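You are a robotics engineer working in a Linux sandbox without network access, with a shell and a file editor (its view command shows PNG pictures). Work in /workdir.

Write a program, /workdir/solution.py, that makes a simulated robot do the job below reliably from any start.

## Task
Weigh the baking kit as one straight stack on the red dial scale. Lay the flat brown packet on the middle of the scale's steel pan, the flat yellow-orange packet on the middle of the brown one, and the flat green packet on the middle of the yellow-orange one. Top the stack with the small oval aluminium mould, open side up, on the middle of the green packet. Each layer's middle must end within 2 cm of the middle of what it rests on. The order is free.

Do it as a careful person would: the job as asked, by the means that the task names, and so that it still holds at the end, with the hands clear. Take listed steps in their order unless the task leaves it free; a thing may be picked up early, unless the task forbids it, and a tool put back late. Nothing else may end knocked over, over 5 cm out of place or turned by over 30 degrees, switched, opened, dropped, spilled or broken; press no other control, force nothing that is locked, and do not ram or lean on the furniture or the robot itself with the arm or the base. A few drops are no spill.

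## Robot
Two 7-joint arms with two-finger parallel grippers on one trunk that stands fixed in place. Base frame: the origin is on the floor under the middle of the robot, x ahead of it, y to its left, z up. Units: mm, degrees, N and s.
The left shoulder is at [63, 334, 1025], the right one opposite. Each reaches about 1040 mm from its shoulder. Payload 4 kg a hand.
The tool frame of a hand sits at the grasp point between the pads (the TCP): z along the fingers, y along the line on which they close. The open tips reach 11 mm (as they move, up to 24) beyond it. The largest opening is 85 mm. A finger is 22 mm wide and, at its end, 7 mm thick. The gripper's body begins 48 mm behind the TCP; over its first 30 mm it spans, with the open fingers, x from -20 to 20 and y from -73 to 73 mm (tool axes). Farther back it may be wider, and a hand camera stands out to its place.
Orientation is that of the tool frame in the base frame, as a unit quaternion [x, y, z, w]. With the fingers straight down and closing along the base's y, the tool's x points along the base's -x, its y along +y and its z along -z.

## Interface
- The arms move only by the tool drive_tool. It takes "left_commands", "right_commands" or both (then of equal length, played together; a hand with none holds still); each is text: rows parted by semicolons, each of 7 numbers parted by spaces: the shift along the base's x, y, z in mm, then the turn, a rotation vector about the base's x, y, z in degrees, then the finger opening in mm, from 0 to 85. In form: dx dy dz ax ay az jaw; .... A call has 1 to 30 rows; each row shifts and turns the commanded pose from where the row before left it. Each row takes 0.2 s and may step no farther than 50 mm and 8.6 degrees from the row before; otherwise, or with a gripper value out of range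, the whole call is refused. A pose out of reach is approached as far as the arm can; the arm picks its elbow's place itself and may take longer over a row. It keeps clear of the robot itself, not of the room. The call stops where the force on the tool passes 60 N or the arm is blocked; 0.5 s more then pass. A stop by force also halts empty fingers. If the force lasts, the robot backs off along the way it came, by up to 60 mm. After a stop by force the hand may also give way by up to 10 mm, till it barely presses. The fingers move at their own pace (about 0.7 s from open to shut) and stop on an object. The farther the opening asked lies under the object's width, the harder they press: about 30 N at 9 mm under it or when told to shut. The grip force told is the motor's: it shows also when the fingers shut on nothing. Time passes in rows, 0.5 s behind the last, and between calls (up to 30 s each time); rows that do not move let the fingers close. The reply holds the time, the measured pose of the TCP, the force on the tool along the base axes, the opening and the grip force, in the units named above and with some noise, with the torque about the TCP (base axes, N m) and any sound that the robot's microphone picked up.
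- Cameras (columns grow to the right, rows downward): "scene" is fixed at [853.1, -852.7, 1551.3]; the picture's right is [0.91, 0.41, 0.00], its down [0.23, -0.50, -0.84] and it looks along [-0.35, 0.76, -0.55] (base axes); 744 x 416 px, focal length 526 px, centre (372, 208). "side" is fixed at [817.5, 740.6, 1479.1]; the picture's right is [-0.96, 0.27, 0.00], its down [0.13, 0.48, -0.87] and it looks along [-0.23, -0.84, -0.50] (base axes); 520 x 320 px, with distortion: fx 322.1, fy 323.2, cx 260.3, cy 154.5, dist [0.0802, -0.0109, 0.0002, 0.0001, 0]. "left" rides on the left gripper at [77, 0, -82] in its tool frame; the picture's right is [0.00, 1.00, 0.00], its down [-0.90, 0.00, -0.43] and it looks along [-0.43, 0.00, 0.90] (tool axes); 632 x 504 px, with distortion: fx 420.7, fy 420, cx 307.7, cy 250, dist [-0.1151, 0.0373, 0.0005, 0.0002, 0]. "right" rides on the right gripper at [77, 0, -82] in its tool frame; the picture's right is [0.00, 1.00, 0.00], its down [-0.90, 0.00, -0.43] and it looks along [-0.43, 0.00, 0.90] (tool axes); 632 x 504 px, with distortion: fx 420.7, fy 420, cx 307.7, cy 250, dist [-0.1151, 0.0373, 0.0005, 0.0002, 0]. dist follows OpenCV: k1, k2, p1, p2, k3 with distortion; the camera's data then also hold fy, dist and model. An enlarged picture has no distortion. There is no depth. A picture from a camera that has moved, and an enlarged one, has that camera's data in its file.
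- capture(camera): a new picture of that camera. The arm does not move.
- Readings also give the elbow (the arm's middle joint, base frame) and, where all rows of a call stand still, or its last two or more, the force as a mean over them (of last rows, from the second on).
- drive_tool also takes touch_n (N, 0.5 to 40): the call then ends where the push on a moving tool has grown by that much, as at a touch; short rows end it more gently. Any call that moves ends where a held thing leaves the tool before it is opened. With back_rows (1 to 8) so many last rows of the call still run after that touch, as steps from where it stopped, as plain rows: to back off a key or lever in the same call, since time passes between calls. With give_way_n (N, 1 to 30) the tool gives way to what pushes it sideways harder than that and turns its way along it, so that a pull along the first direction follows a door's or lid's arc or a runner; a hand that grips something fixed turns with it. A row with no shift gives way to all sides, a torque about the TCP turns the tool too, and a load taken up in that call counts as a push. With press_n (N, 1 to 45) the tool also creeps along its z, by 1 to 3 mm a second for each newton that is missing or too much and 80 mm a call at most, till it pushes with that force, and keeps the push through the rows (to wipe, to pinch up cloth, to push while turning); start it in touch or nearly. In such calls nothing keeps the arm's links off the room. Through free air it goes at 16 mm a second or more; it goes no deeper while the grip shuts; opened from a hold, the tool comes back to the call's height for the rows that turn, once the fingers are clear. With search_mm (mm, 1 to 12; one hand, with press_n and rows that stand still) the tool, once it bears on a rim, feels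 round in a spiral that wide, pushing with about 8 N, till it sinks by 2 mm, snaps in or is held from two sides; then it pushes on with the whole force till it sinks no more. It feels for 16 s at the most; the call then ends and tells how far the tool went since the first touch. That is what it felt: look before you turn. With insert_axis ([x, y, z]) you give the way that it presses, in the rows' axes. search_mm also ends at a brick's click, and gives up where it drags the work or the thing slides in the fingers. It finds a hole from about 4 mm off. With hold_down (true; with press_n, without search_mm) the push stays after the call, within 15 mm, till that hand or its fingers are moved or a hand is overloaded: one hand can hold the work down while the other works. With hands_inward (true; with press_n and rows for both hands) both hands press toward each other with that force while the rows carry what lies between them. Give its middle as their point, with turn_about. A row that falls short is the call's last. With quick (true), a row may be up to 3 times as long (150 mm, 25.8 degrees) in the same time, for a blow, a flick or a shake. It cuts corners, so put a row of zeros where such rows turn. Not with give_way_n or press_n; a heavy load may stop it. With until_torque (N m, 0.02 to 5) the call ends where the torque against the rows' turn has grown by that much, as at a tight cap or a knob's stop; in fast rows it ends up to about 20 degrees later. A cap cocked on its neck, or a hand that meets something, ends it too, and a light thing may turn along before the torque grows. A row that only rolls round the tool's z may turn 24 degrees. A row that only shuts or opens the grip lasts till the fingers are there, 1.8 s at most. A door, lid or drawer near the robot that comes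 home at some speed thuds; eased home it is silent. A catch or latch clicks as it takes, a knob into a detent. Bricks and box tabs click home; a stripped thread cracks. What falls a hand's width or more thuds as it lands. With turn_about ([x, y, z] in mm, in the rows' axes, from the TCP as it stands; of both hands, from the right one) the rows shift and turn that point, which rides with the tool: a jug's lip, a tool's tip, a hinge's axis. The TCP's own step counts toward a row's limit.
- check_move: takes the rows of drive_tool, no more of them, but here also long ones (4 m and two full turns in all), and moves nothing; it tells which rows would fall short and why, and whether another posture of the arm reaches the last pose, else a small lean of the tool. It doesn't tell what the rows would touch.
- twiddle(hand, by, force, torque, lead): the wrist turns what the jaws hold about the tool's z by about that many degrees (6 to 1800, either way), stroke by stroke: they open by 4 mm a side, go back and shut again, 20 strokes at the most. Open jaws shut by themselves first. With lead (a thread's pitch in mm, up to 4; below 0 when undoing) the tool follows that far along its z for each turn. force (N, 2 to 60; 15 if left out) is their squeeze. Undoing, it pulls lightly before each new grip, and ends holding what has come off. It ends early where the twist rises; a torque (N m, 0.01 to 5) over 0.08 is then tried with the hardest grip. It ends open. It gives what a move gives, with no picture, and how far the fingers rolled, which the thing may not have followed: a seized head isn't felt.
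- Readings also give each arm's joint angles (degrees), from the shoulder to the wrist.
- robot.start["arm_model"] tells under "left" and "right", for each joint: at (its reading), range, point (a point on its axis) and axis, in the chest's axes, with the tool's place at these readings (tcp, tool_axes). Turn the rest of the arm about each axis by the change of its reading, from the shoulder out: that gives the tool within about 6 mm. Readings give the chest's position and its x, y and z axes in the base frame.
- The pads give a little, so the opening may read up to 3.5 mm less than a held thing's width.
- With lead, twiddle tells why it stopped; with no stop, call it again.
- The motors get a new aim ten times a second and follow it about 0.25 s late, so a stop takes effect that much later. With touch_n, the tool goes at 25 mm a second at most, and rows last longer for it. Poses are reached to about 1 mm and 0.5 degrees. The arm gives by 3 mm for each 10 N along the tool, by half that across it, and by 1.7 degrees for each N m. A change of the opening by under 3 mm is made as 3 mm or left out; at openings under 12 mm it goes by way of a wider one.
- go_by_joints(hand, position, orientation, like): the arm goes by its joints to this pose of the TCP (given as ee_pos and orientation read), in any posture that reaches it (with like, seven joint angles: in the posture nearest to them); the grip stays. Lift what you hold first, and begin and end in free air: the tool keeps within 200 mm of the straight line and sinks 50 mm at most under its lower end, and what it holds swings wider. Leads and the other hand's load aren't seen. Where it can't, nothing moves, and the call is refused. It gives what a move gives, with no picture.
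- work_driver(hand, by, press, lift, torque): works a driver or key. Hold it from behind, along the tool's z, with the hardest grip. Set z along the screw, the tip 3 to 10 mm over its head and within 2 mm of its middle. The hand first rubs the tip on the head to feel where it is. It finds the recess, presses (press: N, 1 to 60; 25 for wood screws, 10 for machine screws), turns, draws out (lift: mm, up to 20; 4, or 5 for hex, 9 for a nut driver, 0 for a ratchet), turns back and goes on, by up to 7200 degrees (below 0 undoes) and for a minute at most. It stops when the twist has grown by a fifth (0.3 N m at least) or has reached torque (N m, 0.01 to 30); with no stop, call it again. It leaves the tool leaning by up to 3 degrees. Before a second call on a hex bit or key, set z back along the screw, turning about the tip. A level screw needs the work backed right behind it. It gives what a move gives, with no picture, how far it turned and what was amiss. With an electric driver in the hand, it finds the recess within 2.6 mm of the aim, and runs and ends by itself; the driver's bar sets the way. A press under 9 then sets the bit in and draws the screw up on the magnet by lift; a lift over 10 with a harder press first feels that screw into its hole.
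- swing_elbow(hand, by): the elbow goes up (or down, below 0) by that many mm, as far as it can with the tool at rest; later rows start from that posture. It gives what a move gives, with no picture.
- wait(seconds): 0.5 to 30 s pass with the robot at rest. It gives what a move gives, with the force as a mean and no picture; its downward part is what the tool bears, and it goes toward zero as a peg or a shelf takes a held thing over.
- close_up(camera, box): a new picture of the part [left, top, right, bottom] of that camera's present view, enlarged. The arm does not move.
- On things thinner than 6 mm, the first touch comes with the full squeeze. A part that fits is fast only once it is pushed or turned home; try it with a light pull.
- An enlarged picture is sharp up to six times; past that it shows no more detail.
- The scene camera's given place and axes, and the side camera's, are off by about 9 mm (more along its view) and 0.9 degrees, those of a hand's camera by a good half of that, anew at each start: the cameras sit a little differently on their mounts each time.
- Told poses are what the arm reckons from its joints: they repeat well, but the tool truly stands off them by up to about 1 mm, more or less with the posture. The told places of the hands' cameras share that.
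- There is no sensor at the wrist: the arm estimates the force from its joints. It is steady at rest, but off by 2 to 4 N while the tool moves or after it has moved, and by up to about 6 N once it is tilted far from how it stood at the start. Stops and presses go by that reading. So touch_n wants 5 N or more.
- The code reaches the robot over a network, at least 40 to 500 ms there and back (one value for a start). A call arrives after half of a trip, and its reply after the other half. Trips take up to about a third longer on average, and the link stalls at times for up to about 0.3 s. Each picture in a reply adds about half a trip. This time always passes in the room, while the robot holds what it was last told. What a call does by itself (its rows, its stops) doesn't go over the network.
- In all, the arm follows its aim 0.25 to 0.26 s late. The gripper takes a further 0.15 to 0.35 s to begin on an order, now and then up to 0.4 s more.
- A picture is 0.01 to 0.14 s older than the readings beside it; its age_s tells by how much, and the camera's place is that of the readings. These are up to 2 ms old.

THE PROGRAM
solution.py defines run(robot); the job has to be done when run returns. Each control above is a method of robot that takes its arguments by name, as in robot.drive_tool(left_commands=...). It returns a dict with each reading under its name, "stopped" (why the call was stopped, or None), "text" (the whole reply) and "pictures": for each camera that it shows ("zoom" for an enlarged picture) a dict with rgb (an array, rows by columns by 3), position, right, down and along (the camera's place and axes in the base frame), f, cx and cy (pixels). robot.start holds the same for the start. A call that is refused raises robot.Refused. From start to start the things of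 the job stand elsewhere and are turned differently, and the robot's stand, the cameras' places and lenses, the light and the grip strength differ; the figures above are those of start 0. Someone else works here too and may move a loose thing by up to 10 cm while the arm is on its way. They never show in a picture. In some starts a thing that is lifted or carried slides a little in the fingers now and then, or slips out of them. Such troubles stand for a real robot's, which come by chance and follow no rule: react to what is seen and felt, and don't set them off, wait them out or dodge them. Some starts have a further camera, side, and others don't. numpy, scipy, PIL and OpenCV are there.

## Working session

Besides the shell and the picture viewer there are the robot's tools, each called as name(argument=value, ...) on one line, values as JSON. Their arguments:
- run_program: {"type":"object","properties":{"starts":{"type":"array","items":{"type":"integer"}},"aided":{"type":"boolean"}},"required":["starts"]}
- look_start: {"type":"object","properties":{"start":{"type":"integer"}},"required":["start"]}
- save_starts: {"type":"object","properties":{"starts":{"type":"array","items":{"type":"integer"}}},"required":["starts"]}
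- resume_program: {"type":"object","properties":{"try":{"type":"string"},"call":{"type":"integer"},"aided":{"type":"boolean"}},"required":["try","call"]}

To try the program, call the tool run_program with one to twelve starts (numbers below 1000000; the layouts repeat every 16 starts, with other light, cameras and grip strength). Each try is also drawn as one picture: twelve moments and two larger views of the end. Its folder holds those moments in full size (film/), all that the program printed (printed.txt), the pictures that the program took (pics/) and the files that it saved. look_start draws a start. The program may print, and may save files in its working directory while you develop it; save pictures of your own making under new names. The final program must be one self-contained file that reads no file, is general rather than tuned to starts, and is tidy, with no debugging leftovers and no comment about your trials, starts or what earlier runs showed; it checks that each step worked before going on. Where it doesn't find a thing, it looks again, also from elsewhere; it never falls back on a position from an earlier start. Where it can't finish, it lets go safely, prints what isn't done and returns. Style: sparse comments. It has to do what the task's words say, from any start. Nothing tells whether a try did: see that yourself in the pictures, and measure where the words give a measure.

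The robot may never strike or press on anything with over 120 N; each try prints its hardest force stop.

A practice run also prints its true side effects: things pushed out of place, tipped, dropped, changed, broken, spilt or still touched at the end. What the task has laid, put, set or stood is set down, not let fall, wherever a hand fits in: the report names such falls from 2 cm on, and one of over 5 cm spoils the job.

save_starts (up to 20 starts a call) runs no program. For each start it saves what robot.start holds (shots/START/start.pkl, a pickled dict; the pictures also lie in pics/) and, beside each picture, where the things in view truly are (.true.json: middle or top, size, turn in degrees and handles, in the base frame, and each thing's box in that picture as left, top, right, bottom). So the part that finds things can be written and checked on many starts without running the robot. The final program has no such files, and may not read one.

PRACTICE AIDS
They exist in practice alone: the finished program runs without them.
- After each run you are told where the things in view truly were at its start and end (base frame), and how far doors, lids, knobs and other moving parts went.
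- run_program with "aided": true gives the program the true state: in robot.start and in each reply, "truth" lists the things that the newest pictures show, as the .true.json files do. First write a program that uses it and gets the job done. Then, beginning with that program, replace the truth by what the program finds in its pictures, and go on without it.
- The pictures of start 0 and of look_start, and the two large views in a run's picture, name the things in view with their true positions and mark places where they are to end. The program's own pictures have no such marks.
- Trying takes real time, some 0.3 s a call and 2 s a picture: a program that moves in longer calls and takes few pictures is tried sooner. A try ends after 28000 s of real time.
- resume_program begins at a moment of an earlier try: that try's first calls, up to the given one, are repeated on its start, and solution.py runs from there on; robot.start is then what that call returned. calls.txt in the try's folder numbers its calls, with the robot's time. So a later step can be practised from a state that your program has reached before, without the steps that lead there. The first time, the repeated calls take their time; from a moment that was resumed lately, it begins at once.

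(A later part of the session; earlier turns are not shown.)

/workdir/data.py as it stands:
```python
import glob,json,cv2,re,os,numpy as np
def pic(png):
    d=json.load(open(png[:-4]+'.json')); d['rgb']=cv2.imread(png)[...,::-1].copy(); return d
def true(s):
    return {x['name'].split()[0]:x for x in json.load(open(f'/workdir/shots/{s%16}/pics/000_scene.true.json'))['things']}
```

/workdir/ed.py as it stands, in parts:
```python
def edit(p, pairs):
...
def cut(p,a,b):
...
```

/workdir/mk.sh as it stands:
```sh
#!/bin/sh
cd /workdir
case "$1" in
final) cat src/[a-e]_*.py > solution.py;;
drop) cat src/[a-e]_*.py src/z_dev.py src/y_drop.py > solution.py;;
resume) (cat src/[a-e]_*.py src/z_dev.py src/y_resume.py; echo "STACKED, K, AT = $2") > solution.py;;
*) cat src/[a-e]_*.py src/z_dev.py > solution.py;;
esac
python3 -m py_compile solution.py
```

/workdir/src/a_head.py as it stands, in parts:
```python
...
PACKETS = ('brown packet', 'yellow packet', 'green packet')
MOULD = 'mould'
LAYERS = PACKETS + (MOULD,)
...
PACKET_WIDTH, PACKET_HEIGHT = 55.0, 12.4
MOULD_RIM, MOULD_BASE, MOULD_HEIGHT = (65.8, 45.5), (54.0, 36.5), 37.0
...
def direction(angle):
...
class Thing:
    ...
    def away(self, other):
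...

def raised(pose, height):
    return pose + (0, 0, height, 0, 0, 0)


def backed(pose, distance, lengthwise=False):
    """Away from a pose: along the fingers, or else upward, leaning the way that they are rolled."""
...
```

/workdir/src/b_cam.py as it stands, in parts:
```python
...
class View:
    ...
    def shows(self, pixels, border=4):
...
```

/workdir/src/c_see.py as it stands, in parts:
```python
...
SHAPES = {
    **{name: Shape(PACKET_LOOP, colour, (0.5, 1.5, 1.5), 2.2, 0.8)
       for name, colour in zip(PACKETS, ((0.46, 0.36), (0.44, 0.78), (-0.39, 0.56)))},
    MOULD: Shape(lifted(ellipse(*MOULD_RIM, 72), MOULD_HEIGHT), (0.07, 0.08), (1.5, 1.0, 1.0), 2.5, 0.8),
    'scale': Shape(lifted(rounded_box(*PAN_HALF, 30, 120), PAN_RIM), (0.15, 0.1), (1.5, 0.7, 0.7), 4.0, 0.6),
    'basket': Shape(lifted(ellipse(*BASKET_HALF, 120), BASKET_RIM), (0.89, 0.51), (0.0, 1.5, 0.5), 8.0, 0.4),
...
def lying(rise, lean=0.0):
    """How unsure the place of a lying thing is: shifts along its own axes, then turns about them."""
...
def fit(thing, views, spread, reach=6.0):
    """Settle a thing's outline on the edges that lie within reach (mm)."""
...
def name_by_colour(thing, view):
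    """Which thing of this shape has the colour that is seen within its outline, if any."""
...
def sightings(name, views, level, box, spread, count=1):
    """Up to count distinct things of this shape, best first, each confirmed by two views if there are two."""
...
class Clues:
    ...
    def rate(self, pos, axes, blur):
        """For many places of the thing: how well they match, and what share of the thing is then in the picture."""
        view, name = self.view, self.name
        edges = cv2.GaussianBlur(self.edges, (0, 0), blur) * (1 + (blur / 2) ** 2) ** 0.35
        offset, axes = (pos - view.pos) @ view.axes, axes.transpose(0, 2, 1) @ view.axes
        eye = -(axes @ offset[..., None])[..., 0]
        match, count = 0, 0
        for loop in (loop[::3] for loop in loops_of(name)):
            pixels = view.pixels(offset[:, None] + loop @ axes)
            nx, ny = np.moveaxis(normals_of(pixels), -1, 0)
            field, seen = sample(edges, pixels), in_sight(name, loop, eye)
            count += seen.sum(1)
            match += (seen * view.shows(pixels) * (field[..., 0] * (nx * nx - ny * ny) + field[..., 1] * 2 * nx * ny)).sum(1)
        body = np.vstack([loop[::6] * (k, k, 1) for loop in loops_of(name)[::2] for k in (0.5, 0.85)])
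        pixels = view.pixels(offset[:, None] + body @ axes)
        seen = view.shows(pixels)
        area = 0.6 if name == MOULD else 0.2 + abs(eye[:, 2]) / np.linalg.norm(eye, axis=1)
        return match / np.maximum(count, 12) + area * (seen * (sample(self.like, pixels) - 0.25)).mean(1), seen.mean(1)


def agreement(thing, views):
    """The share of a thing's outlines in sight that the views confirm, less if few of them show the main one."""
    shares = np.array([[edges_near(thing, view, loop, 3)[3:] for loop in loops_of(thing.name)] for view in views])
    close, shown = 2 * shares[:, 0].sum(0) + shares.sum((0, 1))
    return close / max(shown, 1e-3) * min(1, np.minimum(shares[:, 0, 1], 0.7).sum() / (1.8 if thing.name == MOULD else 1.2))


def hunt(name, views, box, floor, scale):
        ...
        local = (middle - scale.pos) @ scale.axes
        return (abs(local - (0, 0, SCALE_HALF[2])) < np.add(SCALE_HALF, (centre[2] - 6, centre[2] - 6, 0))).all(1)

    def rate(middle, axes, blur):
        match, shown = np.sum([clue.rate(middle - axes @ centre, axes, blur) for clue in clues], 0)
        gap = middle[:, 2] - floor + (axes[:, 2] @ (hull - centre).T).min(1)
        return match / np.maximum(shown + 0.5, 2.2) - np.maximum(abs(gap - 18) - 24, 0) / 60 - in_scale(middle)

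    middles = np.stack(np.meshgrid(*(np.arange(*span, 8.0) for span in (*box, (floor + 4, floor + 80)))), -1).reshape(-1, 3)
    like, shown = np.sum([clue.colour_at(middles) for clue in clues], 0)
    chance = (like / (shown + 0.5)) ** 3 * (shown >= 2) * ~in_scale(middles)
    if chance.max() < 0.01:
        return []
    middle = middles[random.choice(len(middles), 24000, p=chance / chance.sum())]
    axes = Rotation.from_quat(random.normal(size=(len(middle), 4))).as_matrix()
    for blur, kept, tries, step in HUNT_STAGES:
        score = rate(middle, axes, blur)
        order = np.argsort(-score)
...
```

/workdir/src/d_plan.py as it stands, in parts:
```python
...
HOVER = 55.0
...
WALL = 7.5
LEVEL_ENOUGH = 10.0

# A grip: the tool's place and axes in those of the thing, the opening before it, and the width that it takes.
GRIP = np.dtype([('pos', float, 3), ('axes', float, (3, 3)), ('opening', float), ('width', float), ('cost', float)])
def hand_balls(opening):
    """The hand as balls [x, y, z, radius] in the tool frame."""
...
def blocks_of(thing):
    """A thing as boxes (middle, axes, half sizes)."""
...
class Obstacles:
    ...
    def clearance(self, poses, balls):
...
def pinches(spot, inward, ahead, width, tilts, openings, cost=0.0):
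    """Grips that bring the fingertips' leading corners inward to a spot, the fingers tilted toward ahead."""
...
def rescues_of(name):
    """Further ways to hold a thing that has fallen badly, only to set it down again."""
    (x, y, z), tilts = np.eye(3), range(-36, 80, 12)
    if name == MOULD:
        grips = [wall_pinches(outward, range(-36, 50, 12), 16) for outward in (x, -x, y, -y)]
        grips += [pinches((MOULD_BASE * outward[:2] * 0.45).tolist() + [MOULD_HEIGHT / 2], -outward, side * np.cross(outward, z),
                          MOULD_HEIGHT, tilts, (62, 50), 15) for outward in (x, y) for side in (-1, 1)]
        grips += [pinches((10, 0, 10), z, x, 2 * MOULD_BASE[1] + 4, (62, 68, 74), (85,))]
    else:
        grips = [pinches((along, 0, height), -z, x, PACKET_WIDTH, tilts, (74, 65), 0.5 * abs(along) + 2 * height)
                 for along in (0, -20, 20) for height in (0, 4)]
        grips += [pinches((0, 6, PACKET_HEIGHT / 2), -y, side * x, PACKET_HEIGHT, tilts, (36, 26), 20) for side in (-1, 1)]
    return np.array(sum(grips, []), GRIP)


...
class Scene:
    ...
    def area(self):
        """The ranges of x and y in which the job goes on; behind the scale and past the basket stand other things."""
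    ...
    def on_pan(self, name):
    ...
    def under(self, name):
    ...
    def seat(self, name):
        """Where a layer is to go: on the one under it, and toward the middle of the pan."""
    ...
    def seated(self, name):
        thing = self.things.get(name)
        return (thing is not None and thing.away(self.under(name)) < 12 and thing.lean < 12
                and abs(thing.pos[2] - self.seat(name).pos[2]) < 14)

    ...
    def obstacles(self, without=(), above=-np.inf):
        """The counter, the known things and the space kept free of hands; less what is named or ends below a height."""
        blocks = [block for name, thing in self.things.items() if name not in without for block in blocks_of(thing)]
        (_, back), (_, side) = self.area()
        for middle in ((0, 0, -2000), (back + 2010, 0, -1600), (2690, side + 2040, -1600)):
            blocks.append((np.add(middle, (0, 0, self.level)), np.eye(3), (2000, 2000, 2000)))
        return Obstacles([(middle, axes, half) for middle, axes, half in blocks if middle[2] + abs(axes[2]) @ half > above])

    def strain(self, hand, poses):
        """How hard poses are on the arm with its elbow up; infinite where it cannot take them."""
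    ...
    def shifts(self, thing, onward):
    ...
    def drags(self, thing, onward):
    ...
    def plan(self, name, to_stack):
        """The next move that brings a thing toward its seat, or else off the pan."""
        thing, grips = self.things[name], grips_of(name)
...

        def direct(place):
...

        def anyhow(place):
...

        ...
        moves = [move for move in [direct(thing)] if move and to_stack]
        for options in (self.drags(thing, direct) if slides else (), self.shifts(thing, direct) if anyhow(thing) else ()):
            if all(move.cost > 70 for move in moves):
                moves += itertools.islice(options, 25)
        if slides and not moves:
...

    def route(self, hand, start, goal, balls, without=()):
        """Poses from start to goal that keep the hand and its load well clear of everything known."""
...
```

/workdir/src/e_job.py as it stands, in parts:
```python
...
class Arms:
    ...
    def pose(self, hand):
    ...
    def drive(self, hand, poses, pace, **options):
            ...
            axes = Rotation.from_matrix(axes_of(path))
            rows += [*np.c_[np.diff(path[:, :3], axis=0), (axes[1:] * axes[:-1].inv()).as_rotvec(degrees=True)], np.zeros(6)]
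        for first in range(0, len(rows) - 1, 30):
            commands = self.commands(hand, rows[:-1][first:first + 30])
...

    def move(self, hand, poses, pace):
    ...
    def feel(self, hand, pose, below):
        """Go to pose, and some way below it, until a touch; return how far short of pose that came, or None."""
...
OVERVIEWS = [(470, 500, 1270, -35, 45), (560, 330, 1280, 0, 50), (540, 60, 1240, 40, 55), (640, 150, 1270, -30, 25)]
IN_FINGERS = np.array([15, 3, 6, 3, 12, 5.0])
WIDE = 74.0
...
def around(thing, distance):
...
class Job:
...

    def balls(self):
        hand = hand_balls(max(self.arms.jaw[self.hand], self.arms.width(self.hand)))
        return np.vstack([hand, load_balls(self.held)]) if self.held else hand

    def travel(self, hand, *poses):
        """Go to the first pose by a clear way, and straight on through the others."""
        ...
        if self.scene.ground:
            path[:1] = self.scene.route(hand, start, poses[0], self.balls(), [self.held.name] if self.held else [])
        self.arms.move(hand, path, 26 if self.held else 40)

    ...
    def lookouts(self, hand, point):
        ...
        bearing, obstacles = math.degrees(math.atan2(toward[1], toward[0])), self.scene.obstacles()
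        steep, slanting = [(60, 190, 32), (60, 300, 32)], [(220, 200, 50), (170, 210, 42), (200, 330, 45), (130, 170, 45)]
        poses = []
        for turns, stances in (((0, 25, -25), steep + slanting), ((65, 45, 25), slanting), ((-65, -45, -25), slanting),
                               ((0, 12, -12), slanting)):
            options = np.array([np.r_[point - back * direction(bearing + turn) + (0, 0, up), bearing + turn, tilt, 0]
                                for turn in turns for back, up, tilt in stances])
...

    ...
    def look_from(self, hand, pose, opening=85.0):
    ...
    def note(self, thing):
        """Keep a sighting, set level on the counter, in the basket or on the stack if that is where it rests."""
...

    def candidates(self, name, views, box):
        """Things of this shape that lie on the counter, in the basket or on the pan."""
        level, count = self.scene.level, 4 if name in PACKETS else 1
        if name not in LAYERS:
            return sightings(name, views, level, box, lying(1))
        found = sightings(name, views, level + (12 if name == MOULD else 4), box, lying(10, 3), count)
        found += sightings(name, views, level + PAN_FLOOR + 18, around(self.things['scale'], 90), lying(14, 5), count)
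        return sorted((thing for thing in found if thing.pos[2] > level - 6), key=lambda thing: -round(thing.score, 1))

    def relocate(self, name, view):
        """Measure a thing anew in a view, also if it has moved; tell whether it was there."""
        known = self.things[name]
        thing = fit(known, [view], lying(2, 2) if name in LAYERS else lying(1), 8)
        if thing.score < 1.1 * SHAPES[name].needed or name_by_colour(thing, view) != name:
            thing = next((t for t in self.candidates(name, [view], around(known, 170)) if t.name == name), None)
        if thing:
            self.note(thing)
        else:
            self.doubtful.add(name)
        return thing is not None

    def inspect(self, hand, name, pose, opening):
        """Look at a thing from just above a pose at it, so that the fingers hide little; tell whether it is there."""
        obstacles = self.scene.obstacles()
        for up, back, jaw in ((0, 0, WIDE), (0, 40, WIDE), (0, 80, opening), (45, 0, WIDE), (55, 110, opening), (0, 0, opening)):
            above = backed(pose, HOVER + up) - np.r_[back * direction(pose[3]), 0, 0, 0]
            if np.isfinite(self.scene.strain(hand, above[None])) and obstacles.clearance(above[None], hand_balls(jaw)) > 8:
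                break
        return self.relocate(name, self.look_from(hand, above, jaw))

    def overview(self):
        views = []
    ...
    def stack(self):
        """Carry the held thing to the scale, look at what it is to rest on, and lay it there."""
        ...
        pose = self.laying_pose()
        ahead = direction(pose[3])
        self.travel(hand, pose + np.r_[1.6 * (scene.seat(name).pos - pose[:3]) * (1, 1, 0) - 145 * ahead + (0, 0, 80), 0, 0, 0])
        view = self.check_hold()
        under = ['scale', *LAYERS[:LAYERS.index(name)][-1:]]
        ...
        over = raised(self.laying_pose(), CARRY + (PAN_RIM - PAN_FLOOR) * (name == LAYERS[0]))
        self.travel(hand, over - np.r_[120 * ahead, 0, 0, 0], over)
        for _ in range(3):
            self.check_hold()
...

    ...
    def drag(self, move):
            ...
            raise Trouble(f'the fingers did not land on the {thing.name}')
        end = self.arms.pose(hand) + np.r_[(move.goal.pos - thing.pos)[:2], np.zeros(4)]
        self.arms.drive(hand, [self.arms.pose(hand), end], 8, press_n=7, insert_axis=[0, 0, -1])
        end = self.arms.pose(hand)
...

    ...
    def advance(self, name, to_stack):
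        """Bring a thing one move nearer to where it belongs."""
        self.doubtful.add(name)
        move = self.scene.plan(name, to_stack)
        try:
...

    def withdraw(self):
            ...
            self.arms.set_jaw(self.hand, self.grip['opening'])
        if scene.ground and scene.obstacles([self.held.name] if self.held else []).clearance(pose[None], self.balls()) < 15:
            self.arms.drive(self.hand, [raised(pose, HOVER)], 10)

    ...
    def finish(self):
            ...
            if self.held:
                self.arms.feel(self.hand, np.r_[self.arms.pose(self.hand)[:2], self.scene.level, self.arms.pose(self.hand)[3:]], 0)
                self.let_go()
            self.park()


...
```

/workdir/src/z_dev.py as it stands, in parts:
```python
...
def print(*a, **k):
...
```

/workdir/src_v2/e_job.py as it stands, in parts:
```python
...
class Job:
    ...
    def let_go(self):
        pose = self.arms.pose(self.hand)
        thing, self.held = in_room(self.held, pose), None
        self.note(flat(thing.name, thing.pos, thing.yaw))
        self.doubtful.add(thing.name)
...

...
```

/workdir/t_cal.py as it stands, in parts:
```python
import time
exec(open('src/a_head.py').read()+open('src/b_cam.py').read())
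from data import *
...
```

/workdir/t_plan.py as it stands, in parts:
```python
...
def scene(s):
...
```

```bash
cd /workdir && ls runs | tail -12; f=$(ls -d runs/018*); echo $f; grep -nE '^\[(12[0-9]|13[0-5])\]' $f/log.txt | cut -c1-260; echo ......; grep -nE '^\[(32[5-9]|33[0-9]|34[0-2])\]' $f/log.txt | cut -c1-260
```

```text
013_start57
013_start59
013_start62
013_start63
014_start0
015_start64
015_start73
016_start65
016_start66
016_start69
017_start64
018_start48
runs/018_start48
140:[120]    drive r [ 806.2 -249.7 1163.    -0.    32.8   -0.1] w 65.1 0.0 F [1.4, 0.5, -2.1] q [-1, 45, -34, 31, 34, 76, -17] t 349.7   
141:[120] ROUTE [[640.0, -269.0, 1296.0, 6.0, 42.0, 0.0]]
142:[122]    drive r [ 640.6 -268.9 1295.8    6.5   42.3   -0.1] w 65.1 0.0 F [1.0, -1.0, -2.3] q [-26, 14, -46, 63, 18, 65, -10] t 351.7   
143:[123]    drive r [ 640.9 -268.5 1296.1    6.5   42.3   -0.1] w 85.0 0.0 F [1.1, 0.3, -1.5] q [-26, 14, -46, 63, 18, 65, -10] t 352.9   
144:[124] NOTE scale [ 809.  -249.7  878.4] yaw 0.0 lean 0.0 s0.95
145:[124] RELOC scale True
146:[124] NOTE brown packet [ 809.  -249.2 1078.7] yaw -0.1 lean 1.0 s1.00 ERR [-0.9 -0.1 -2.3] yaw -0.1 truetilt 0
147:[124] RELOC brown packet True
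148:[124] PLAN ('yellow packet', True) right right c125 [ 545.9 -314.7  951.1   11.2   21.3    6.9] 36.0 12.4 None
149:[125]    drive r [ 641.  -268.5 1296.1    6.5   42.3   -0.1] w 36.4 0.2 F [1.1, 0.2, -1.4] q [-26, 14, -46, 63, 18, 65, -10] t 354.9   
150:[125] ROUTE [[527.0, -325.0, 1002.0, 11.0, 21.0, 7.0]]
151:[127]    drive r [ 527.6 -323.8 1001.7   11.2   21.3    6.9] w 36.4 0.1 F [0.4, 0.7, -1.4] q [-45, 18, -47, 105, 4, 43, 9] t 357.5   
152:[128]    drive r [ 534.  -321.9  983.6   11.1   21.3    6.8] w 36.4 0.0 F [0.8, -0.4, -0.7] q [-42, 20, -45, 106, 6, 40, 7] t 358.5   
153:[129]    drive r [ 545.6 -314.5  951.2   11.1   21.3    6.8] w 36.4 0.0 F [1.8, -0.6, -2.1] q [-37, 24, -42, 107, 9, 35, 4] t 361.5 {'touch_n': 5.5}  
154:[129] FEEL None
155:[130]    drive r [ 545.9 -315.2  951.3   11.1   21.3    6.8] w 6.6 0.1 F [2.4, 0.3, -1.1] q [-37, 24, -42, 107, 9, 35, 4] t 362.9   
156:[131]    drive r [ 545.9 -315.2  951.4   11.1   21.3    6.8] w 35.7 0.0 F [2.4, 0.3, -1.0] q [-37, 24, -42, 107, 9, 35, 4] t 364.3   
157:[132]    drive r [ 527.6 -324.  1002.1   11.1   21.3    6.7] w 35.7 0.1 F [1.6, 0.2, -1.0] q [-45, 18, -48, 104, 5, 43, 8] t 366.2   
158:[132] TROUBLE the fingers missed the yellow packet
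159:[132] >> withdraw 
160:[132] >> find_again ['yellow packet']
161:[132] >> look_closely 
162:[132] ROUTE [[600.0, -470.0, 1240.0, -0.0, 22.0, 0.0]]
163:[134]    drive r [ 600.4 -469.4 1239.3    0.3   22.1    0.4] w 35.7 0.0 F [-0.3, 0.1, -2.0] q [-38, 25, -41, 47, 15, 90, 6] t 368.5   
164:[134] ROUTE [[509.0, -263.0, 1108.0, -53.0, 32.0, 0.0]]
......
419:[326]    drive r [ 670.6 -284.6 1238.4    3.9   45.4  -13.2] w 6.3 18.5 F [0.6, 0.1, -3.4] q [-21, 16, -45, 76, 39, 54, -22] t 647.9   
420:[327] HELD mould [ 682.9 -327.3 1196. ] yaw -1.9 lean 3.5 s0.95 ERR [-1.2 -0.3 -3.6] yaw 3.1 truetilt 0 local [-29.9  32.6  42.6]
421:[327] NOTE scale [ 807.4 -252.3  880. ] yaw -0.0 lean 0.0 s0.72
422:[327] RELOC scale True
423:[327] NOTE green packet [ 811.1 -248.9 1098.8] yaw -0.5 lean 0.2 s1.00 ERR [ 2.1 -0.9 -6.2] yaw 0.5 truetilt 0
424:[327] RELOC green packet True
425:[327] ROUTE [[679.0, -216.0, 1186.0, 6.0, 42.0, -13.0]]
426:[329]    drive r [ 799.  -208.1 1186.7    6.4   42.   -12.9] w 5.9 19.2 F [1.2, -0.5, -1.9] q [1, 38, -38, 48, 49, 64, -21] t 651.9   
427:[330] HELD mould [ 810.8 -250.6 1143.1] yaw -2.4 lean 2.9 s0.93 ERR [ 0.7 -0.6 -3.4] yaw 0.6 truetilt 4 local [-29.7  32.7  43.5]
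428:[331]    drive r [ 793.5 -208.4 1173.3    7.6   44.7  -13.3] w 5.9 18.5 F [-0.4, -1.1, -2.2] q [-3, 36, -40, 58, 52, 56, -25] t 654.4   
429:[332] HELD mould [ 808.9 -250.8 1130.5] yaw -1.7 lean 1.6 s0.93 ERR [ 1.4 -0.8 -4. ] yaw 0.3 truetilt 1 local [-29.6  33.   43.6]
430:[333]    drive r [ 792.4 -207.4 1151.5    8.4   46.1  -13.6] w 6.3 19.0 F [-0.4, -1.2, 1.3] q [-4, 35, -38, 64, 54, 50, -29] t 657.8 {'touch_n': 5.5} stopped in row 12 (right hand): the force on the tool changed by as much as was asked; the commanded pose 
431:[333] FEEL -7.985037528244859
432:[334]    drive r [ 792.8 -208.4 1153.2    8.4   46.   -13.5] w 6.3 19.3 F [-1.2, -1.0, -0.6] q [-4, 35, -39, 64, 54, 51, -28] t 658.6   
433:[334] NOTE mould [ 809.7 -249.5 1112.5] yaw -0.6 lean 0.0 s1.00 ERR [  1.7   0.5 -22. ] yaw 1.4 truetilt 1
434:[335]    drive r [ 792.7 -208.4 1152.7    8.4   46.   -13.5] w 36.0 0.0 F [-0.6, -1.6, -0.8] q [-4, 35, -38, 64, 54, 50, -28] t 660.0   
435:[336]    drive r [ 790.5 -194.5 1208.2    8.4   46.   -13.5] w 36.0 0.0 F [-0.2, -0.5, -3.2] q [-1, 35, -40, 53, 51, 59, -22] t 661.9   
436:[336] ROUTE [[641.0, -269.0, 1346.0, 6.0, 42.0, 0.0]]
437:[338]    drive r [ 640.1 -268.8 1346.1    6.5   42.3   -0.3] w 36.0 0.0 F [0.3, 0.0, -2.3] q [-24, 18, -52, 49, 26, 77, -11] t 663.8   
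438:[339]    drive r [ 640.  -268.4 1346.2    6.5   42.3   -0.3] w 85.0 0.0 F [0.8, -1.4, -1.8] q [-24, 18, -52, 49, 25, 77, -11] t 665.5   
439:[340] NOTE scale [ 807.7 -249.8  879.3] yaw -0.0 lean 0.0 s0.77
440:[340] RELOC scale True
441:[340] NOTE mould [ 891.3 -239.6  921.6] yaw -2.0 lean 4.4 s0.90 ERR [  81.     9.2 -194.9] yaw -1.0 truetilt 0
442:[340] RELOC mould True
443:[340] TROUBLE no hand can get at the mould
444:[340] >> withdraw 
445:[340] >> find_again ['mould']
446:[340] >> look_closely 
447:[340] ROUTE [[670.0, -265.0, 1158.0, 6.0, 50.0, 0.0]]
448:[342]    drive r [ 670.5 -265.1 1158.5    6.5   49.8    0.3] w 85.0 0.1 F [2.8, -0.6, -3.1] q [-31, 15, -47, 94, 29, 28, -23] t 667.9   
```

```bash
cd /workdir && ls runs/018_start48/pics | tail -20; grep -n capture runs/018_start48/calls.txt | tail -12; cat looks.py | head -40; cat lib.py | head -30
```

```text
464_right.json
464_right.png
470_right.json
470_right.png
474_right.json
474_right.png
477_right.json
477_right.png
479_right.json
479_right.png
487_right.json
487_right.png
490_right.json
490_right.png
493_right.json
493_right.png
496_right.json
496_right.png
499_right.json
499_right.png
411:411 623.8 s capture
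416:416 632.0 s capture
419:419 633.5 s capture
425:425 642.4 s capture
428:428 648.1 s capture
431:431 652.0 s capture
433:433 654.5 s capture
441:441 665.6 s capture
444:444 668.1 s capture
447:447 670.5 s capture
450:450 674.3 s capture
453:453 676.7 s capture
import pickle,glob,sys,time,re
exec(''.join(open(f'/workdir/src/{n}.py').read() for n in ('a_head','b_cam','c_see')))
from data import pic,true
np.set_printoptions(precision=1,suppress=True,linewidth=200)
def survey_views(d,h): return [View(pic(f),h) for f in sorted(glob.glob(f'{d}/pics/*_{h}.png'),key=lambda f:int(f.split('/')[-1].split('_')[0]))[:5]]
def looks(pattern,keep=lambda l:True):
    for d in sorted(glob.glob(f'/workdir/runs/{pattern}')):
        try: L=pickle.load(open(d+'/looks.pkl','rb'))
        except FileNotFoundError: continue
        G={h:white_balance(survey_views(d,h)) for h in HANDS}
        P=sorted((f for f in glob.glob(d+'/pics/*.png') if not f.split('/')[-1].startswith('000')),key=lambda f:int(f.split('/')[-1].split('_')[0]))
        for l in L:
            if not keep(l): continue
            l['file']=P[l['cap']-1]; l['view']=View(pic(l['file']),l['hand'],l['width'],l['mount'],G[l['hand']])
            l['thing']=Thing(l['name'],l['pos'],l['axes']); T=l['truth']
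            if T and T.get('centre') and l['name'] in LAYERS:
                yaw=(T.get('yaw') or 0)+90*(l['name'] in PACKETS); yaw=l['thing'].yaw+wrap(yaw-l['thing'].yaw,180)
                l['true']=flat(l['name'],np.array(T['centre'])-(0,0,6 if l['name'] in PACKETS else 18.5),yaw); l['tilt']=T.get('tilt') or 0
            else: l['true']=None
            yield l
N={'brown packet':'cornstarch','yellow packet':'muscovado','green packet':'pandan','mould':'llanera','scale':'dial','basket':'llanera'}
def tthing(n,T):
    t=T[N[n]]; c=t.get('centre',t.get('top'))
    return flat(n,(c[0],c[1],{'mould':898}.get(n,880)),{'mould':0,'scale':0,'basket':-6}.get(n,90))
def surveys(pattern='*'):
    cal=pickle.load(open('/workdir/cal.pkl','rb'))
    for d in sorted(glob.glob(f'/workdir/runs/{pattern}')):
        s=int(d.split('start')[1])
        if '/007_' in d: M={h:cal[s,h] for h in HANDS}
        else:
            try: m=re.search(r"SURVEY.*?(\{.*?\})",open(d+'/log.txt').read())
            except FileNotFoundError: continue
            if not m: continue
            M={h:np.array(v) for h,v in eval(m[1]).items()}
        V=[]
        for h in HANDS:
            vs=survey_views(d,h); g=white_balance(vs)
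            for v in vs: v.correct(M[h],g); v.gains=g
            V+=vs
        yield s,d,V
import math, pickle
import numpy as np, cv2
from scipy.spatial.transform import Rotation as Rot

def aim(heading, tilt, roll=0.0):
    """Tool axes: fingers lean by tilt from straight down toward heading, camera on top."""
    h, t = math.radians(heading), math.radians(tilt)
    z = np.array([math.sin(t)*math.cos(h), math.sin(t)*math.sin(h), -math.cos(t)])
    x = np.array([math.cos(t)*math.cos(h), math.cos(t)*math.sin(h), math.sin(t)])
    R = np.column_stack([x, np.cross(z, x), z])
    return R @ Rot.from_euler('x', roll, degrees=True).as_matrix()

class Cam:
    def __init__(s, p):
        s.rgb = p.get('rgb'); s.pos = np.array(p['position'], float)
        R = np.column_stack([p['right'], p['down'], p['along']]).astype(float)
        u, _, vt = np.linalg.svd(R); s.R = u @ vt
        s.K = np.array([[p['f'],0,p['cx']],[0,p.get('fy') or p['f'],p['cy']],[0,0,1.]])
        d = p.get('dist'); s.dist = np.zeros(5) if d is None else np.array(d, float)
    def project(s, P):
        q = (np.asarray(P, float).reshape(-1,3) - s.pos) @ s.R
        return cv2.projectPoints(q, np.zeros(3), np.zeros(3), s.K, s.dist)[0].reshape(-1,2)
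    def rays(s, uv):
        n = cv2.undistortPoints(np.asarray(uv, float).reshape(-1,1,2), s.K, s.dist).reshape(-1,2)
        return np.c_[n, np.ones(len(n))] @ s.R.T
    def on_plane(s, uv, z):
        r = s.rays(uv); return s.pos + r*((z-s.pos[2])/r[:,2])[:,None]

class Bot:
    def __init__(s, robot):
```

```bash
cd /workdir && mkdir -p v && python3 -c "
import cv2,numpy as np
a=cv2.imread('runs/018_start48/pics/441_right.png'); b=cv2.imread('runs/018_start48/pics/444_right.png')
cv2.imwrite('v/a.png',np.hstack([a,b]))"; grep -nE '^\[(34[2-9]|35[0-9]|36[0-9])\]' runs/018_start48/log.txt | grep -vE 'drive|ROUTE' | cut -c1-220
```

```text
455:[352] GUESS 4 views ['mould [ 809.1 -249.6 1112.3] yaw -0.4 lean 0.2 s1.25 ERR [ 0.  -0.6 -4.2] yaw 0.6 truetilt 0'] [1.25, 1.25, 1.25, 1.25, 1.24, 0.3, 0.27, 0.23]
456:[352] NOTE mould [ 809.1 -249.6 1112.3] yaw -0.4 lean 0.2 s1.25 ERR [ 0.  -0.6 -4.2] yaw 0.6 truetilt 0[ WARN:0@0.007] global loadsave.cpp:275 findDecoder imread_('runs/018_start48/pics/441_right.png'): can't open/read file: check file path/integrity
[ WARN:0@0.007] global loadsave.cpp:275 findDecoder imread_('runs/018_start48/pics/444_right.png'): can't open/read file: check file path/integrity
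Traceback (most recent call last):
  File "<string>", line 4, in <module>
    cv2.imwrite('v/a.png',np.hstack([a,b]))
    ~~~~~~~~~~~^^^^^^^^^^^^^^^^^^^^^^^^^^^^
cv2.error: OpenCV(4.12.0) :-1: error: (-5:Bad argument) in function 'imwrite'
> Overload resolution failed:
>  - img data type = object is not supported
>  - Expected Ptr<cv::UMat> for argument 'img'
```

View /workdir/v/a.png

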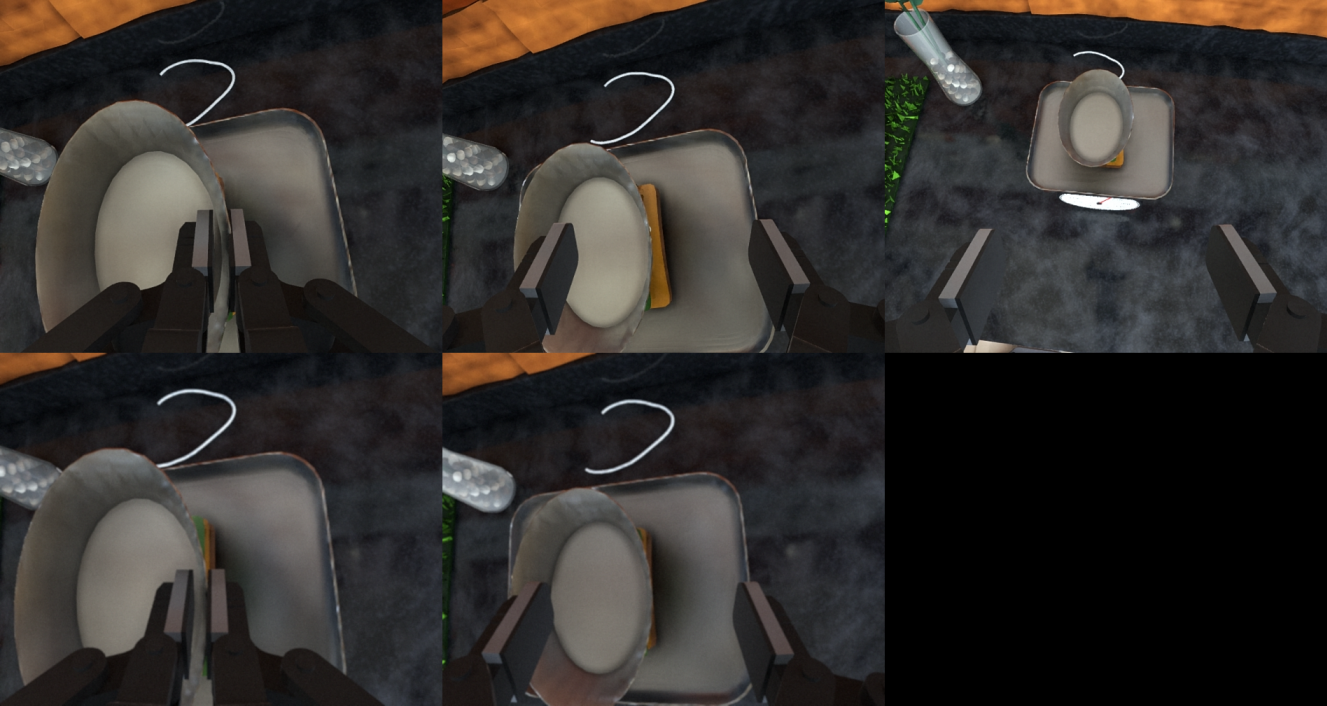

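```bash
cd /workdir && ls runs/018_start48/pics/*.png | sed 's/.*\///' | tr '\n' ' '; grep -c capture runs/018_start48/calls.txt; tail -5 runs/018_start48/calls.txt
```

```text
122_left.png 126_right.png 130_right.png 133_right.png 136_right.png 141_left.png 144_left.png 147_left.png 150_left.png 157_left.png 160_left.png 164_left.png 167_left.png 173_right.png 182_right.png 185_right.png 192_right.png 200_right.png 203_right.png 207_right.png 210_right.png 217_right.png 225_right.png 228_right.png 232_right.png 235_right.png 242_right.png 246_right.png 249_right.png 251_right.png 259_right.png 273_left.png 277_left.png 280_left.png 283_left.png 290_right.png 298_right.png 301_right.png 308_right.png 311_right.png 314_right.png 316_right.png 325_right.png 328_right.png 334_right.png 342_right.png 346_right.png 349_right.png 352_right.png 359_right.png 362_right.png 370_right.png 373_right.png 376_right.png 379_right.png 383_right.png 389_right.png 397_right.png 400_right.png 404_right.png 407_right.png 410_right.png 416_right.png 419_right.png 422_right.png 425_right.png 433_right.png 438_left.png 444_left.png 456_left.png 461_right.png 464_right.png 470_right.png 474_right.png 477_right.png 479_right.png 487_right.png 490_right.png 493_right.png 496_right.png 499_right.png 107
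451 674.5 s check_move
452 676.6 s drive_tool
453 676.7 s capture
454 685.9 s check_move
455 687.8 s drive_tool
```

```bash
cd /workdir && python3 -c "
import cv2,numpy as np
f=lambda n:cv2.imread('runs/018_start48/pics/%s_right.png'%n)
cv2.imwrite('v/a.png',np.hstack([f(487),f(490)]))"
```

```text
(no output)
```

View /workdir/v/a.png

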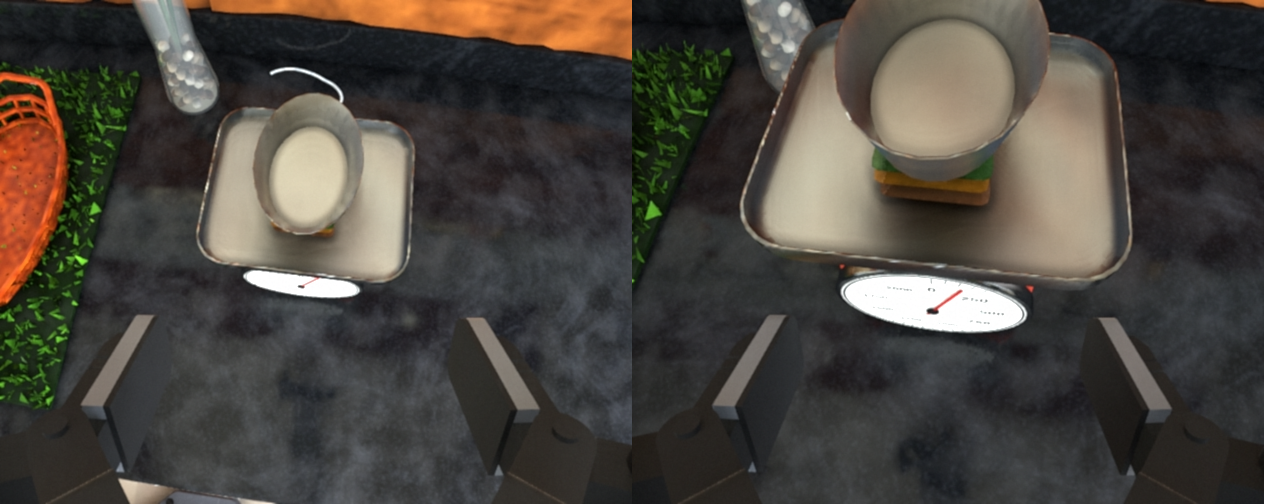

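```bash
cd /workdir && grep -E 'GUESS|NOTE yellow|PLAN' runs/018_start48/log.txt | head -12 | cut -c1-250; python3 - <<'E'
import cv2,numpy as np,glob
P=sorted(glob.glob('runs/018_start48/pics/*.png'),key=lambda f:int(f.split('/')[-1].split('_')[0]))
print([p.split('/')[-1] for p in P[:40]])
E
```

```text
[39] GUESS 4 views ['yellow packet [ 546.1 -316.9  916.7] yaw -169.9 lean 83.1 s1.33 ERR [-0.1 -0.   2.4] yaw 54.1 truetilt 97'] [1.33, 1.31, 1.3, 1.3, 1.3]
[39] NOTE yellow packet [ 546.1 -316.9  916.7] yaw -169.9 lean 83.1 s1.33 ERR [-0.1 -0.   2.4] yaw 54.1 truetilt 97
[39] PLAN ('brown packet', True) drag right c48 [ 617.8 -298.   917.7   15.5   15.    -0. ] 26.0 26.0 (array([ 600.6, -225.3,  878.9]), -44.469358601394525)
[52] PLAN ('brown packet', True) stack right c1 [ 598.8 -223.9  902.6  -44.4   42.    -0. ] 74.0 55.0 None
[75] GUESS 3 views ['brown packet [ 640.8 -238.5  877.8] yaw 156.0 lean 0.2 s1.68 ERR [-0.2  0.6 -2.2] yaw -0.0 truetilt 0'] [1.68, 1.67, 1.67, 1.66, 1.63]
[75] PLAN ('brown packet', True) stack right c12 [ 634.9 -235.8  903.3  -24.    42.    -0. ] 74.0 55.0 None
[98] GUESS 3 views ['brown packet [ 642.1 -240.8  877.5] yaw 158.5 lean 0.2 s1.73 ERR [ 0.2  0.2 -2.5] yaw 0.5 truetilt 0'] [1.73, 1.73, 1.73, 1.73, 1.7]
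[98] PLAN ('brown packet', True) stack right c21 [ 638.7 -239.4  903.9  -21.5   35.    -0. ] 65.0 55.0 None
[124] PLAN ('yellow packet', True) right right c125 [ 545.9 -314.7  951.1   11.2   21.3    6.9] 36.0 12.4 None
[146] GUESS 4 views ['yellow packet [ 538.8 -356.3  882.7] yaw -14.3 lean 0.9 s1.76 ERR [-0.2  0.8  2.7] yaw -0.3 truetilt 180'] [1.76, 1.76, 1.76, 1.76, 1.72]
[146] NOTE yellow packet [ 538.8 -356.3  882.7] yaw -14.3 lean 0.9 s1.76 ERR [-0.2  0.8  2.7] yaw -0.3 truetilt 180
[146] PLAN ('yellow packet', True) drag right c55 [ 537.7 -360.5  918.5 -104.3   15.    -0. ] 26.0 26.0 (array([ 593.8, -261. ,  879.8]), -14.316426241098748)
['122_left.png', '126_right.png', '130_right.png', '133_right.png', '136_right.png', '141_left.png', '144_left.png', '147_left.png', '150_left.png', '157_left.png', '160_left.png', '164_left.png', '167_left.png', '173_right.png', '182_right.png', '185_right.png', '192_right.png', '200_right.png', '203_right.png', '207_right.png', '210_right.png', '217_right.png', '225_right.png', '228_right.png', '232_right.png', '235_right.png', '242_right.png', '246_right.png', '249_right.png', '251_right.png', '259_right.png', '273_left.png', '277_left.png', '280_left.png', '283_left.png', '290_right.png', '298_right.png', '301_right.png', '308_right.png', '311_right.png']
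```

```bash
cd /workdir && python3 -c "
import cv2,numpy as np
f=lambda n:cv2.resize(cv2.imread('runs/018_start48/pics/%s.png'%n),None,fx=0.7,fy=0.7)
cv2.imwrite('v/a.png',np.vstack([np.hstack([f('200_right'),f('207_right'),f('225_right')]),np.hstack([f('232_right'),f('235_right'),f('273_left')])]))"
```

```text
(no output)
```

View /workdir/v/a.png

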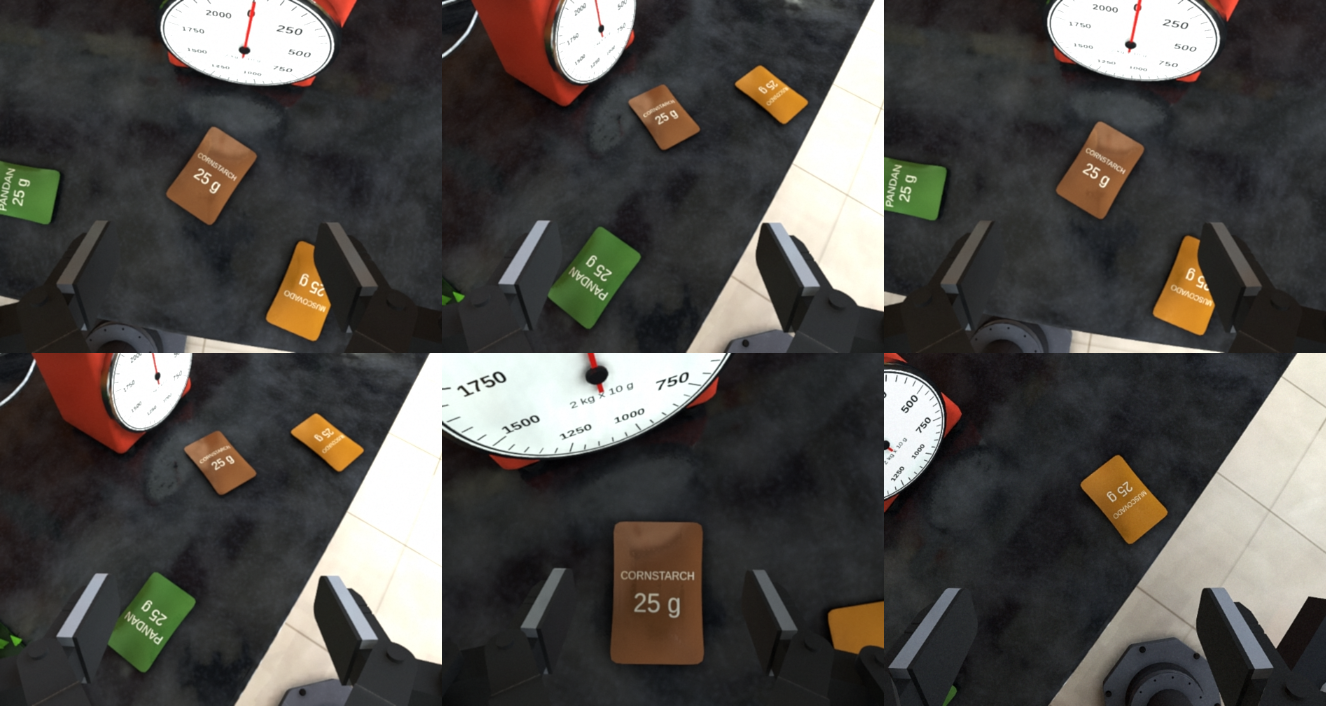

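```bash
cd /workdir && cp -r src src_v3 && cat ed.py && awk 'length>120{print FILENAME":"FNR": "length}' src/[a-e]_*.py
```

```text
def edit(p, pairs):
    s=open(p).read()
    for a,b in pairs:
        assert s.count(a)==1,(p,s.count(a),a[:70])
        s=s.replace(a,b)
    open(p,'w').write(s)
def cut(p,a,b):
    s=open(p).read(); i=s.index(a); return s[i:s.index(b,i)]
src/c_see.py:228: 125
src/c_see.py:240: 124
src/c_see.py:257: 124
src/d_plan.py:103: 129
src/d_plan.py:109: 123
src/d_plan.py:203: 124
src/d_plan.py:312: 122
src/e_job.py:36: 125
src/e_job.py:151: 122
src/e_job.py:217: 129
src/e_job.py:219: 123
src/e_job.py:370: 128
src/e_job.py:468: 124
src/e_job.py:513: 131
```

```bash
cd /workdir && python3 - <<'E'
from ed import *
edit('src/a_head.py',[
('''def raised(pose, height):
    return pose + (0, 0, height, 0, 0, 0)
''','''def shifted(pose, offset):
    return pose + np.r_[offset, 0, 0, 0]


def raised(pose, height):
    return shifted(pose, (0, 0, height))
'''),
])
edit('src/c_see.py',[
('''            match += (seen * view.shows(pixels) * (field[..., 0] * (nx * nx - ny * ny) + field[..., 1] * 2 * nx * ny)).sum(1)
''','''            aligned = field[..., 0] * (nx * nx - ny * ny) + field[..., 1] * 2 * nx * ny
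            match += (seen * view.shows(pixels) * aligned).sum(1)
'''),
('''    return close / max(shown, 1e-3) * min(1, np.minimum(shares[:, 0, 1], 0.7).sum() / (1.8 if thing.name == MOULD else 1.2))
''','''    enough = 1.8 if thing.name == MOULD else 1.2
    return close / max(shown, 1e-3) * min(1, np.minimum(shares[:, 0, 1], 0.7).sum() / enough)
'''),
('''    middles = np.stack(np.meshgrid(*(np.arange(*span, 8.0) for span in (*box, (floor + 4, floor + 80)))), -1).reshape(-1, 3)
''','''    spans = (np.arange(*span, 8.0) for span in (*box, (floor + 4, floor + 80)))
    middles = np.stack(np.meshgrid(*spans), -1).reshape(-1, 3)
'''),
])
edit('src/d_plan.py',[
('''        grips += [pinches((MOULD_BASE * outward[:2] * 0.45).tolist() + [MOULD_HEIGHT / 2], -outward, side * np.cross(outward, z),
                          MOULD_HEIGHT, tilts, (62, 50), 15) for outward in (x, y) for side in (-1, 1)]
''','''        grips += [pinches(np.r_[0.45 * outward[:2] * MOULD_BASE, MOULD_HEIGHT / 2], -outward,
                          side * np.cross(outward, z), MOULD_HEIGHT, tilts, (62, 50), 15)
                  for outward in (x, y) for side in (-1, 1)]
'''),
('''        grips += [pinches((0, 6, PACKET_HEIGHT / 2), -y, side * x, PACKET_HEIGHT, tilts, (36, 26), 20) for side in (-1, 1)]
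''','''        grips += [pinches((0, 6, PACKET_HEIGHT / 2), -y, side * x, PACKET_HEIGHT, tilts, (36, 26), 20)
                  for side in (-1, 1)]
'''),
('''        """The counter, the known things and the space kept free of hands; less what is named or ends below a height."""
        blocks = [block for name, thing in self.things.items() if name not in without for block in blocks_of(thing)]
        (_, back), (_, side) = self.area()
        for middle in ((0, 0, -2000), (back + 2010, 0, -1600), (2690, side + 2040, -1600)):
            blocks.append((np.add(middle, (0, 0, self.level)), np.eye(3), (2000, 2000, 2000)))
        return Obstacles([(middle, axes, half) for middle, axes, half in blocks if middle[2] + abs(axes[2]) @ half > above])
''','''        """The known things, the counter, and the space behind and beside the area; less what is named or too low."""
        blocks = [block for name, thing in self.things.items() if name not in without for block in blocks_of(thing)]
        (front, back), (_, left) = self.area()
        for near, right, top in ((-FAR, -FAR, 0), (back + 10, -FAR, 400), (front + 220, left + 40, 400)):
            blocks.append((np.array([near + FAR, right + FAR, self.level + top - FAR]), np.eye(3), (FAR,) * 3))
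        return Obstacles([(middle, axes, half) for middle, axes, half in blocks
                          if middle[2] + abs(axes[2]) @ half > above])
'''),
('''LEVEL_ENOUGH = 10.0
''','''LEVEL_ENOUGH = 10.0
FAR = 2000.0
'''),
('''        for options in (self.drags(thing, direct) if slides else (), self.shifts(thing, direct) if anyhow(thing) else ()):
''','''        drags, shifts = self.drags(thing, direct), self.shifts(thing, direct)
        for options in (drags if slides else (), shifts if anyhow(thing) else ()):
'''),
])
edit('src/e_job.py',[
('''            rows += [*np.c_[np.diff(path[:, :3], axis=0), (axes[1:] * axes[:-1].inv()).as_rotvec(degrees=True)], np.zeros(6)]
''','''            turns = (axes[1:] * axes[:-1].inv()).as_rotvec(degrees=True)
            rows += [*np.c_[np.diff(path[:, :3], axis=0), turns], np.zeros(6)]
'''),
('''        steep, slanting = [(60, 190, 32), (60, 300, 32)], [(220, 200, 50), (170, 210, 42), (200, 330, 45), (130, 170, 45)]
        poses = []
        for turns, stances in (((0, 25, -25), steep + slanting), ((65, 45, 25), slanting), ((-65, -45, -25), slanting),
                               ((0, 12, -12), slanting)):
''','''        poses = []
        for turns, stances in (((0, 25, -25), STEEP + SLANTING), ((65, 45, 25), SLANTING), ((-65, -45, -25), SLANTING),
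                               ((0, 12, -12), SLANTING)):
'''),
('''IN_FINGERS = np''','''# Stances for a look at a point: how far before it, how far above it, and the tilt.
STEEP = [(60, 190, 32), (60, 300, 32)]
SLANTING = [(220, 200, 50), (170, 210, 42), (200, 330, 45), (130, 170, 45)]
IN_FINGERS = np'''),
(cut('src/e_job.py','    def candidates(self','    def inspect(self'),
'''    def candidates(self, name, views, box):
        """Things of this shape that lie level: on the pan if the thing was there, else on the counter or in the basket."""
        level, count = self.scene.level, 4 if name in PACKETS else 1
        if name not in LAYERS:
            return sightings(name, views, level, box, lying(1))
        if self.scene.on_pan(name):
            return sightings(name, views, self.things[name].pos[2], box, lying(6, 4), count)
        found = sightings(name, views, level + (12 if name == MOULD else 4), box, lying(10, 3), count)
        return [thing for thing in found if thing.pos[2] > level - 6]

    def relocate(self, name, view):
        """Measure a thing anew in a view, also if it has moved; tell whether it was there."""
        known, was_seated = self.things[name], self.scene.seated(name)
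        thing = fit(known, [view], lying(2, 2) if name in LAYERS else lying(1), 8)
        if thing.score < 1.1 * SHAPES[name].needed or name_by_colour(thing, view) != name:
            thing = next((t for t in self.candidates(name, [view], around(known, 170)) if t.name == name), None)
        if thing:
            self.note(thing)
        if not thing or (was_seated and not self.scene.seated(name)):
            self.doubtful.add(name)
        return name not in self.doubtful

'''),
('''        for up, back, jaw in ((0, 0, WIDE), (0, 40, WIDE), (0, 80, opening), (45, 0, WIDE), (55, 110, opening), (0, 0, opening)):
            above = backed(pose, HOVER + up) - np.r_[back * direction(pose[3]), 0, 0, 0]
            if np.isfinite(self.scene.strain(hand, above[None])) and obstacles.clearance(above[None], hand_balls(jaw)) > 8:
                break
        return self.relocate(name, self.look_from(hand, above, jaw))
''','''        for up, back, jaw in ((0, 0, WIDE), (0, 40, WIDE), (0, 80, opening), (45, 0, WIDE), (55, 110, opening),
                              (0, 0, opening)):
            above = shifted(backed(pose, HOVER + up), -back * direction(pose[3]))[None]
            if np.isfinite(self.scene.strain(hand, above)) and obstacles.clearance(above, hand_balls(jaw)) > 8:
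                break
        return self.relocate(name, self.look_from(hand, above[0], jaw))
'''),
('''        ahead = direction(pose[3])
        self.travel(hand, pose + np.r_[1.6 * (scene.seat(name).pos - pose[:3]) * (1, 1, 0) - 145 * ahead + (0, 0, 80), 0, 0, 0])
''','''        ahead, past_the_load = direction(pose[3]), 1.6 * (scene.seat(name).pos - pose[:3]) * (1, 1, 0)
        self.travel(hand, shifted(pose, past_the_load - 145 * ahead + (0, 0, 80)))
'''),
('''        self.travel(hand, over - np.r_[120 * ahead, 0, 0, 0], over)
''','''        self.travel(hand, shifted(over, -120 * ahead), over)
'''),
('''        end = self.arms.pose(hand) + np.r_[(move.goal.pos - thing.pos)[:2], np.zeros(4)]
''','''        end = shifted(self.arms.pose(hand), (move.goal.pos - thing.pos) * (1, 1, 0))
'''),
('''        """Bring a thing one move nearer to where it belongs."""
        self.doubtful.add(name)
''','''        """Bring a thing one move nearer to where it belongs; what stands on edge may topple meanwhile."""
        self.doubtful.update([name], (other for other in LAYERS if self.things[other].lean > 30))
'''),
('''        if scene.ground and scene.obstacles([self.held.name] if self.held else []).clearance(pose[None], self.balls()) < 15:
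''','''        if scene.ground and scene.obstacles(self.load()).clearance(pose[None], self.balls()) < 15:
'''),
('''            path[:1] = self.scene.route(hand, start, poses[0], self.balls(), [self.held.name] if self.held else [])
''','''            path[:1] = self.scene.route(hand, start, poses[0], self.balls(), self.load())
'''),
('''    def balls(self):
''','''    def load(self):
        return [self.held.name] if self.held else []

    def balls(self):
'''),
('''                self.arms.feel(self.hand, np.r_[self.arms.pose(self.hand)[:2], self.scene.level, self.arms.pose(self.hand)[3:]], 0)
''','''                pose = self.arms.pose(self.hand)
                self.arms.feel(self.hand, raised(pose, self.scene.level - pose[2]), 0)
'''),
])
edit('src/d_plan.py',[
('''        return (thing is not None and thing.away(self.under(name)) < 12 and thing.lean < 12
''','''        return (name in LAYERS and thing is not None and thing.away(self.under(name)) < 12 and thing.lean < 12
'''),
])
E
awk 'length>120{print FILENAME":"FNR": "length}' src/[a-e]_*.py; ./mk.sh; sed -n '/def run(robot)/,$p' src/e_job.py
```

```text
src/e_job.py:200: 123
def run(robot):
    job = Job(robot)
    done = job.work()
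    job.finish()
    if done:
        print('Done: the packets and the mould are stacked on the scale.')
    else:
        print('Not done: ' + (', '.join(job.scene.missing_layers()) or 'the last check of the stack'))
```

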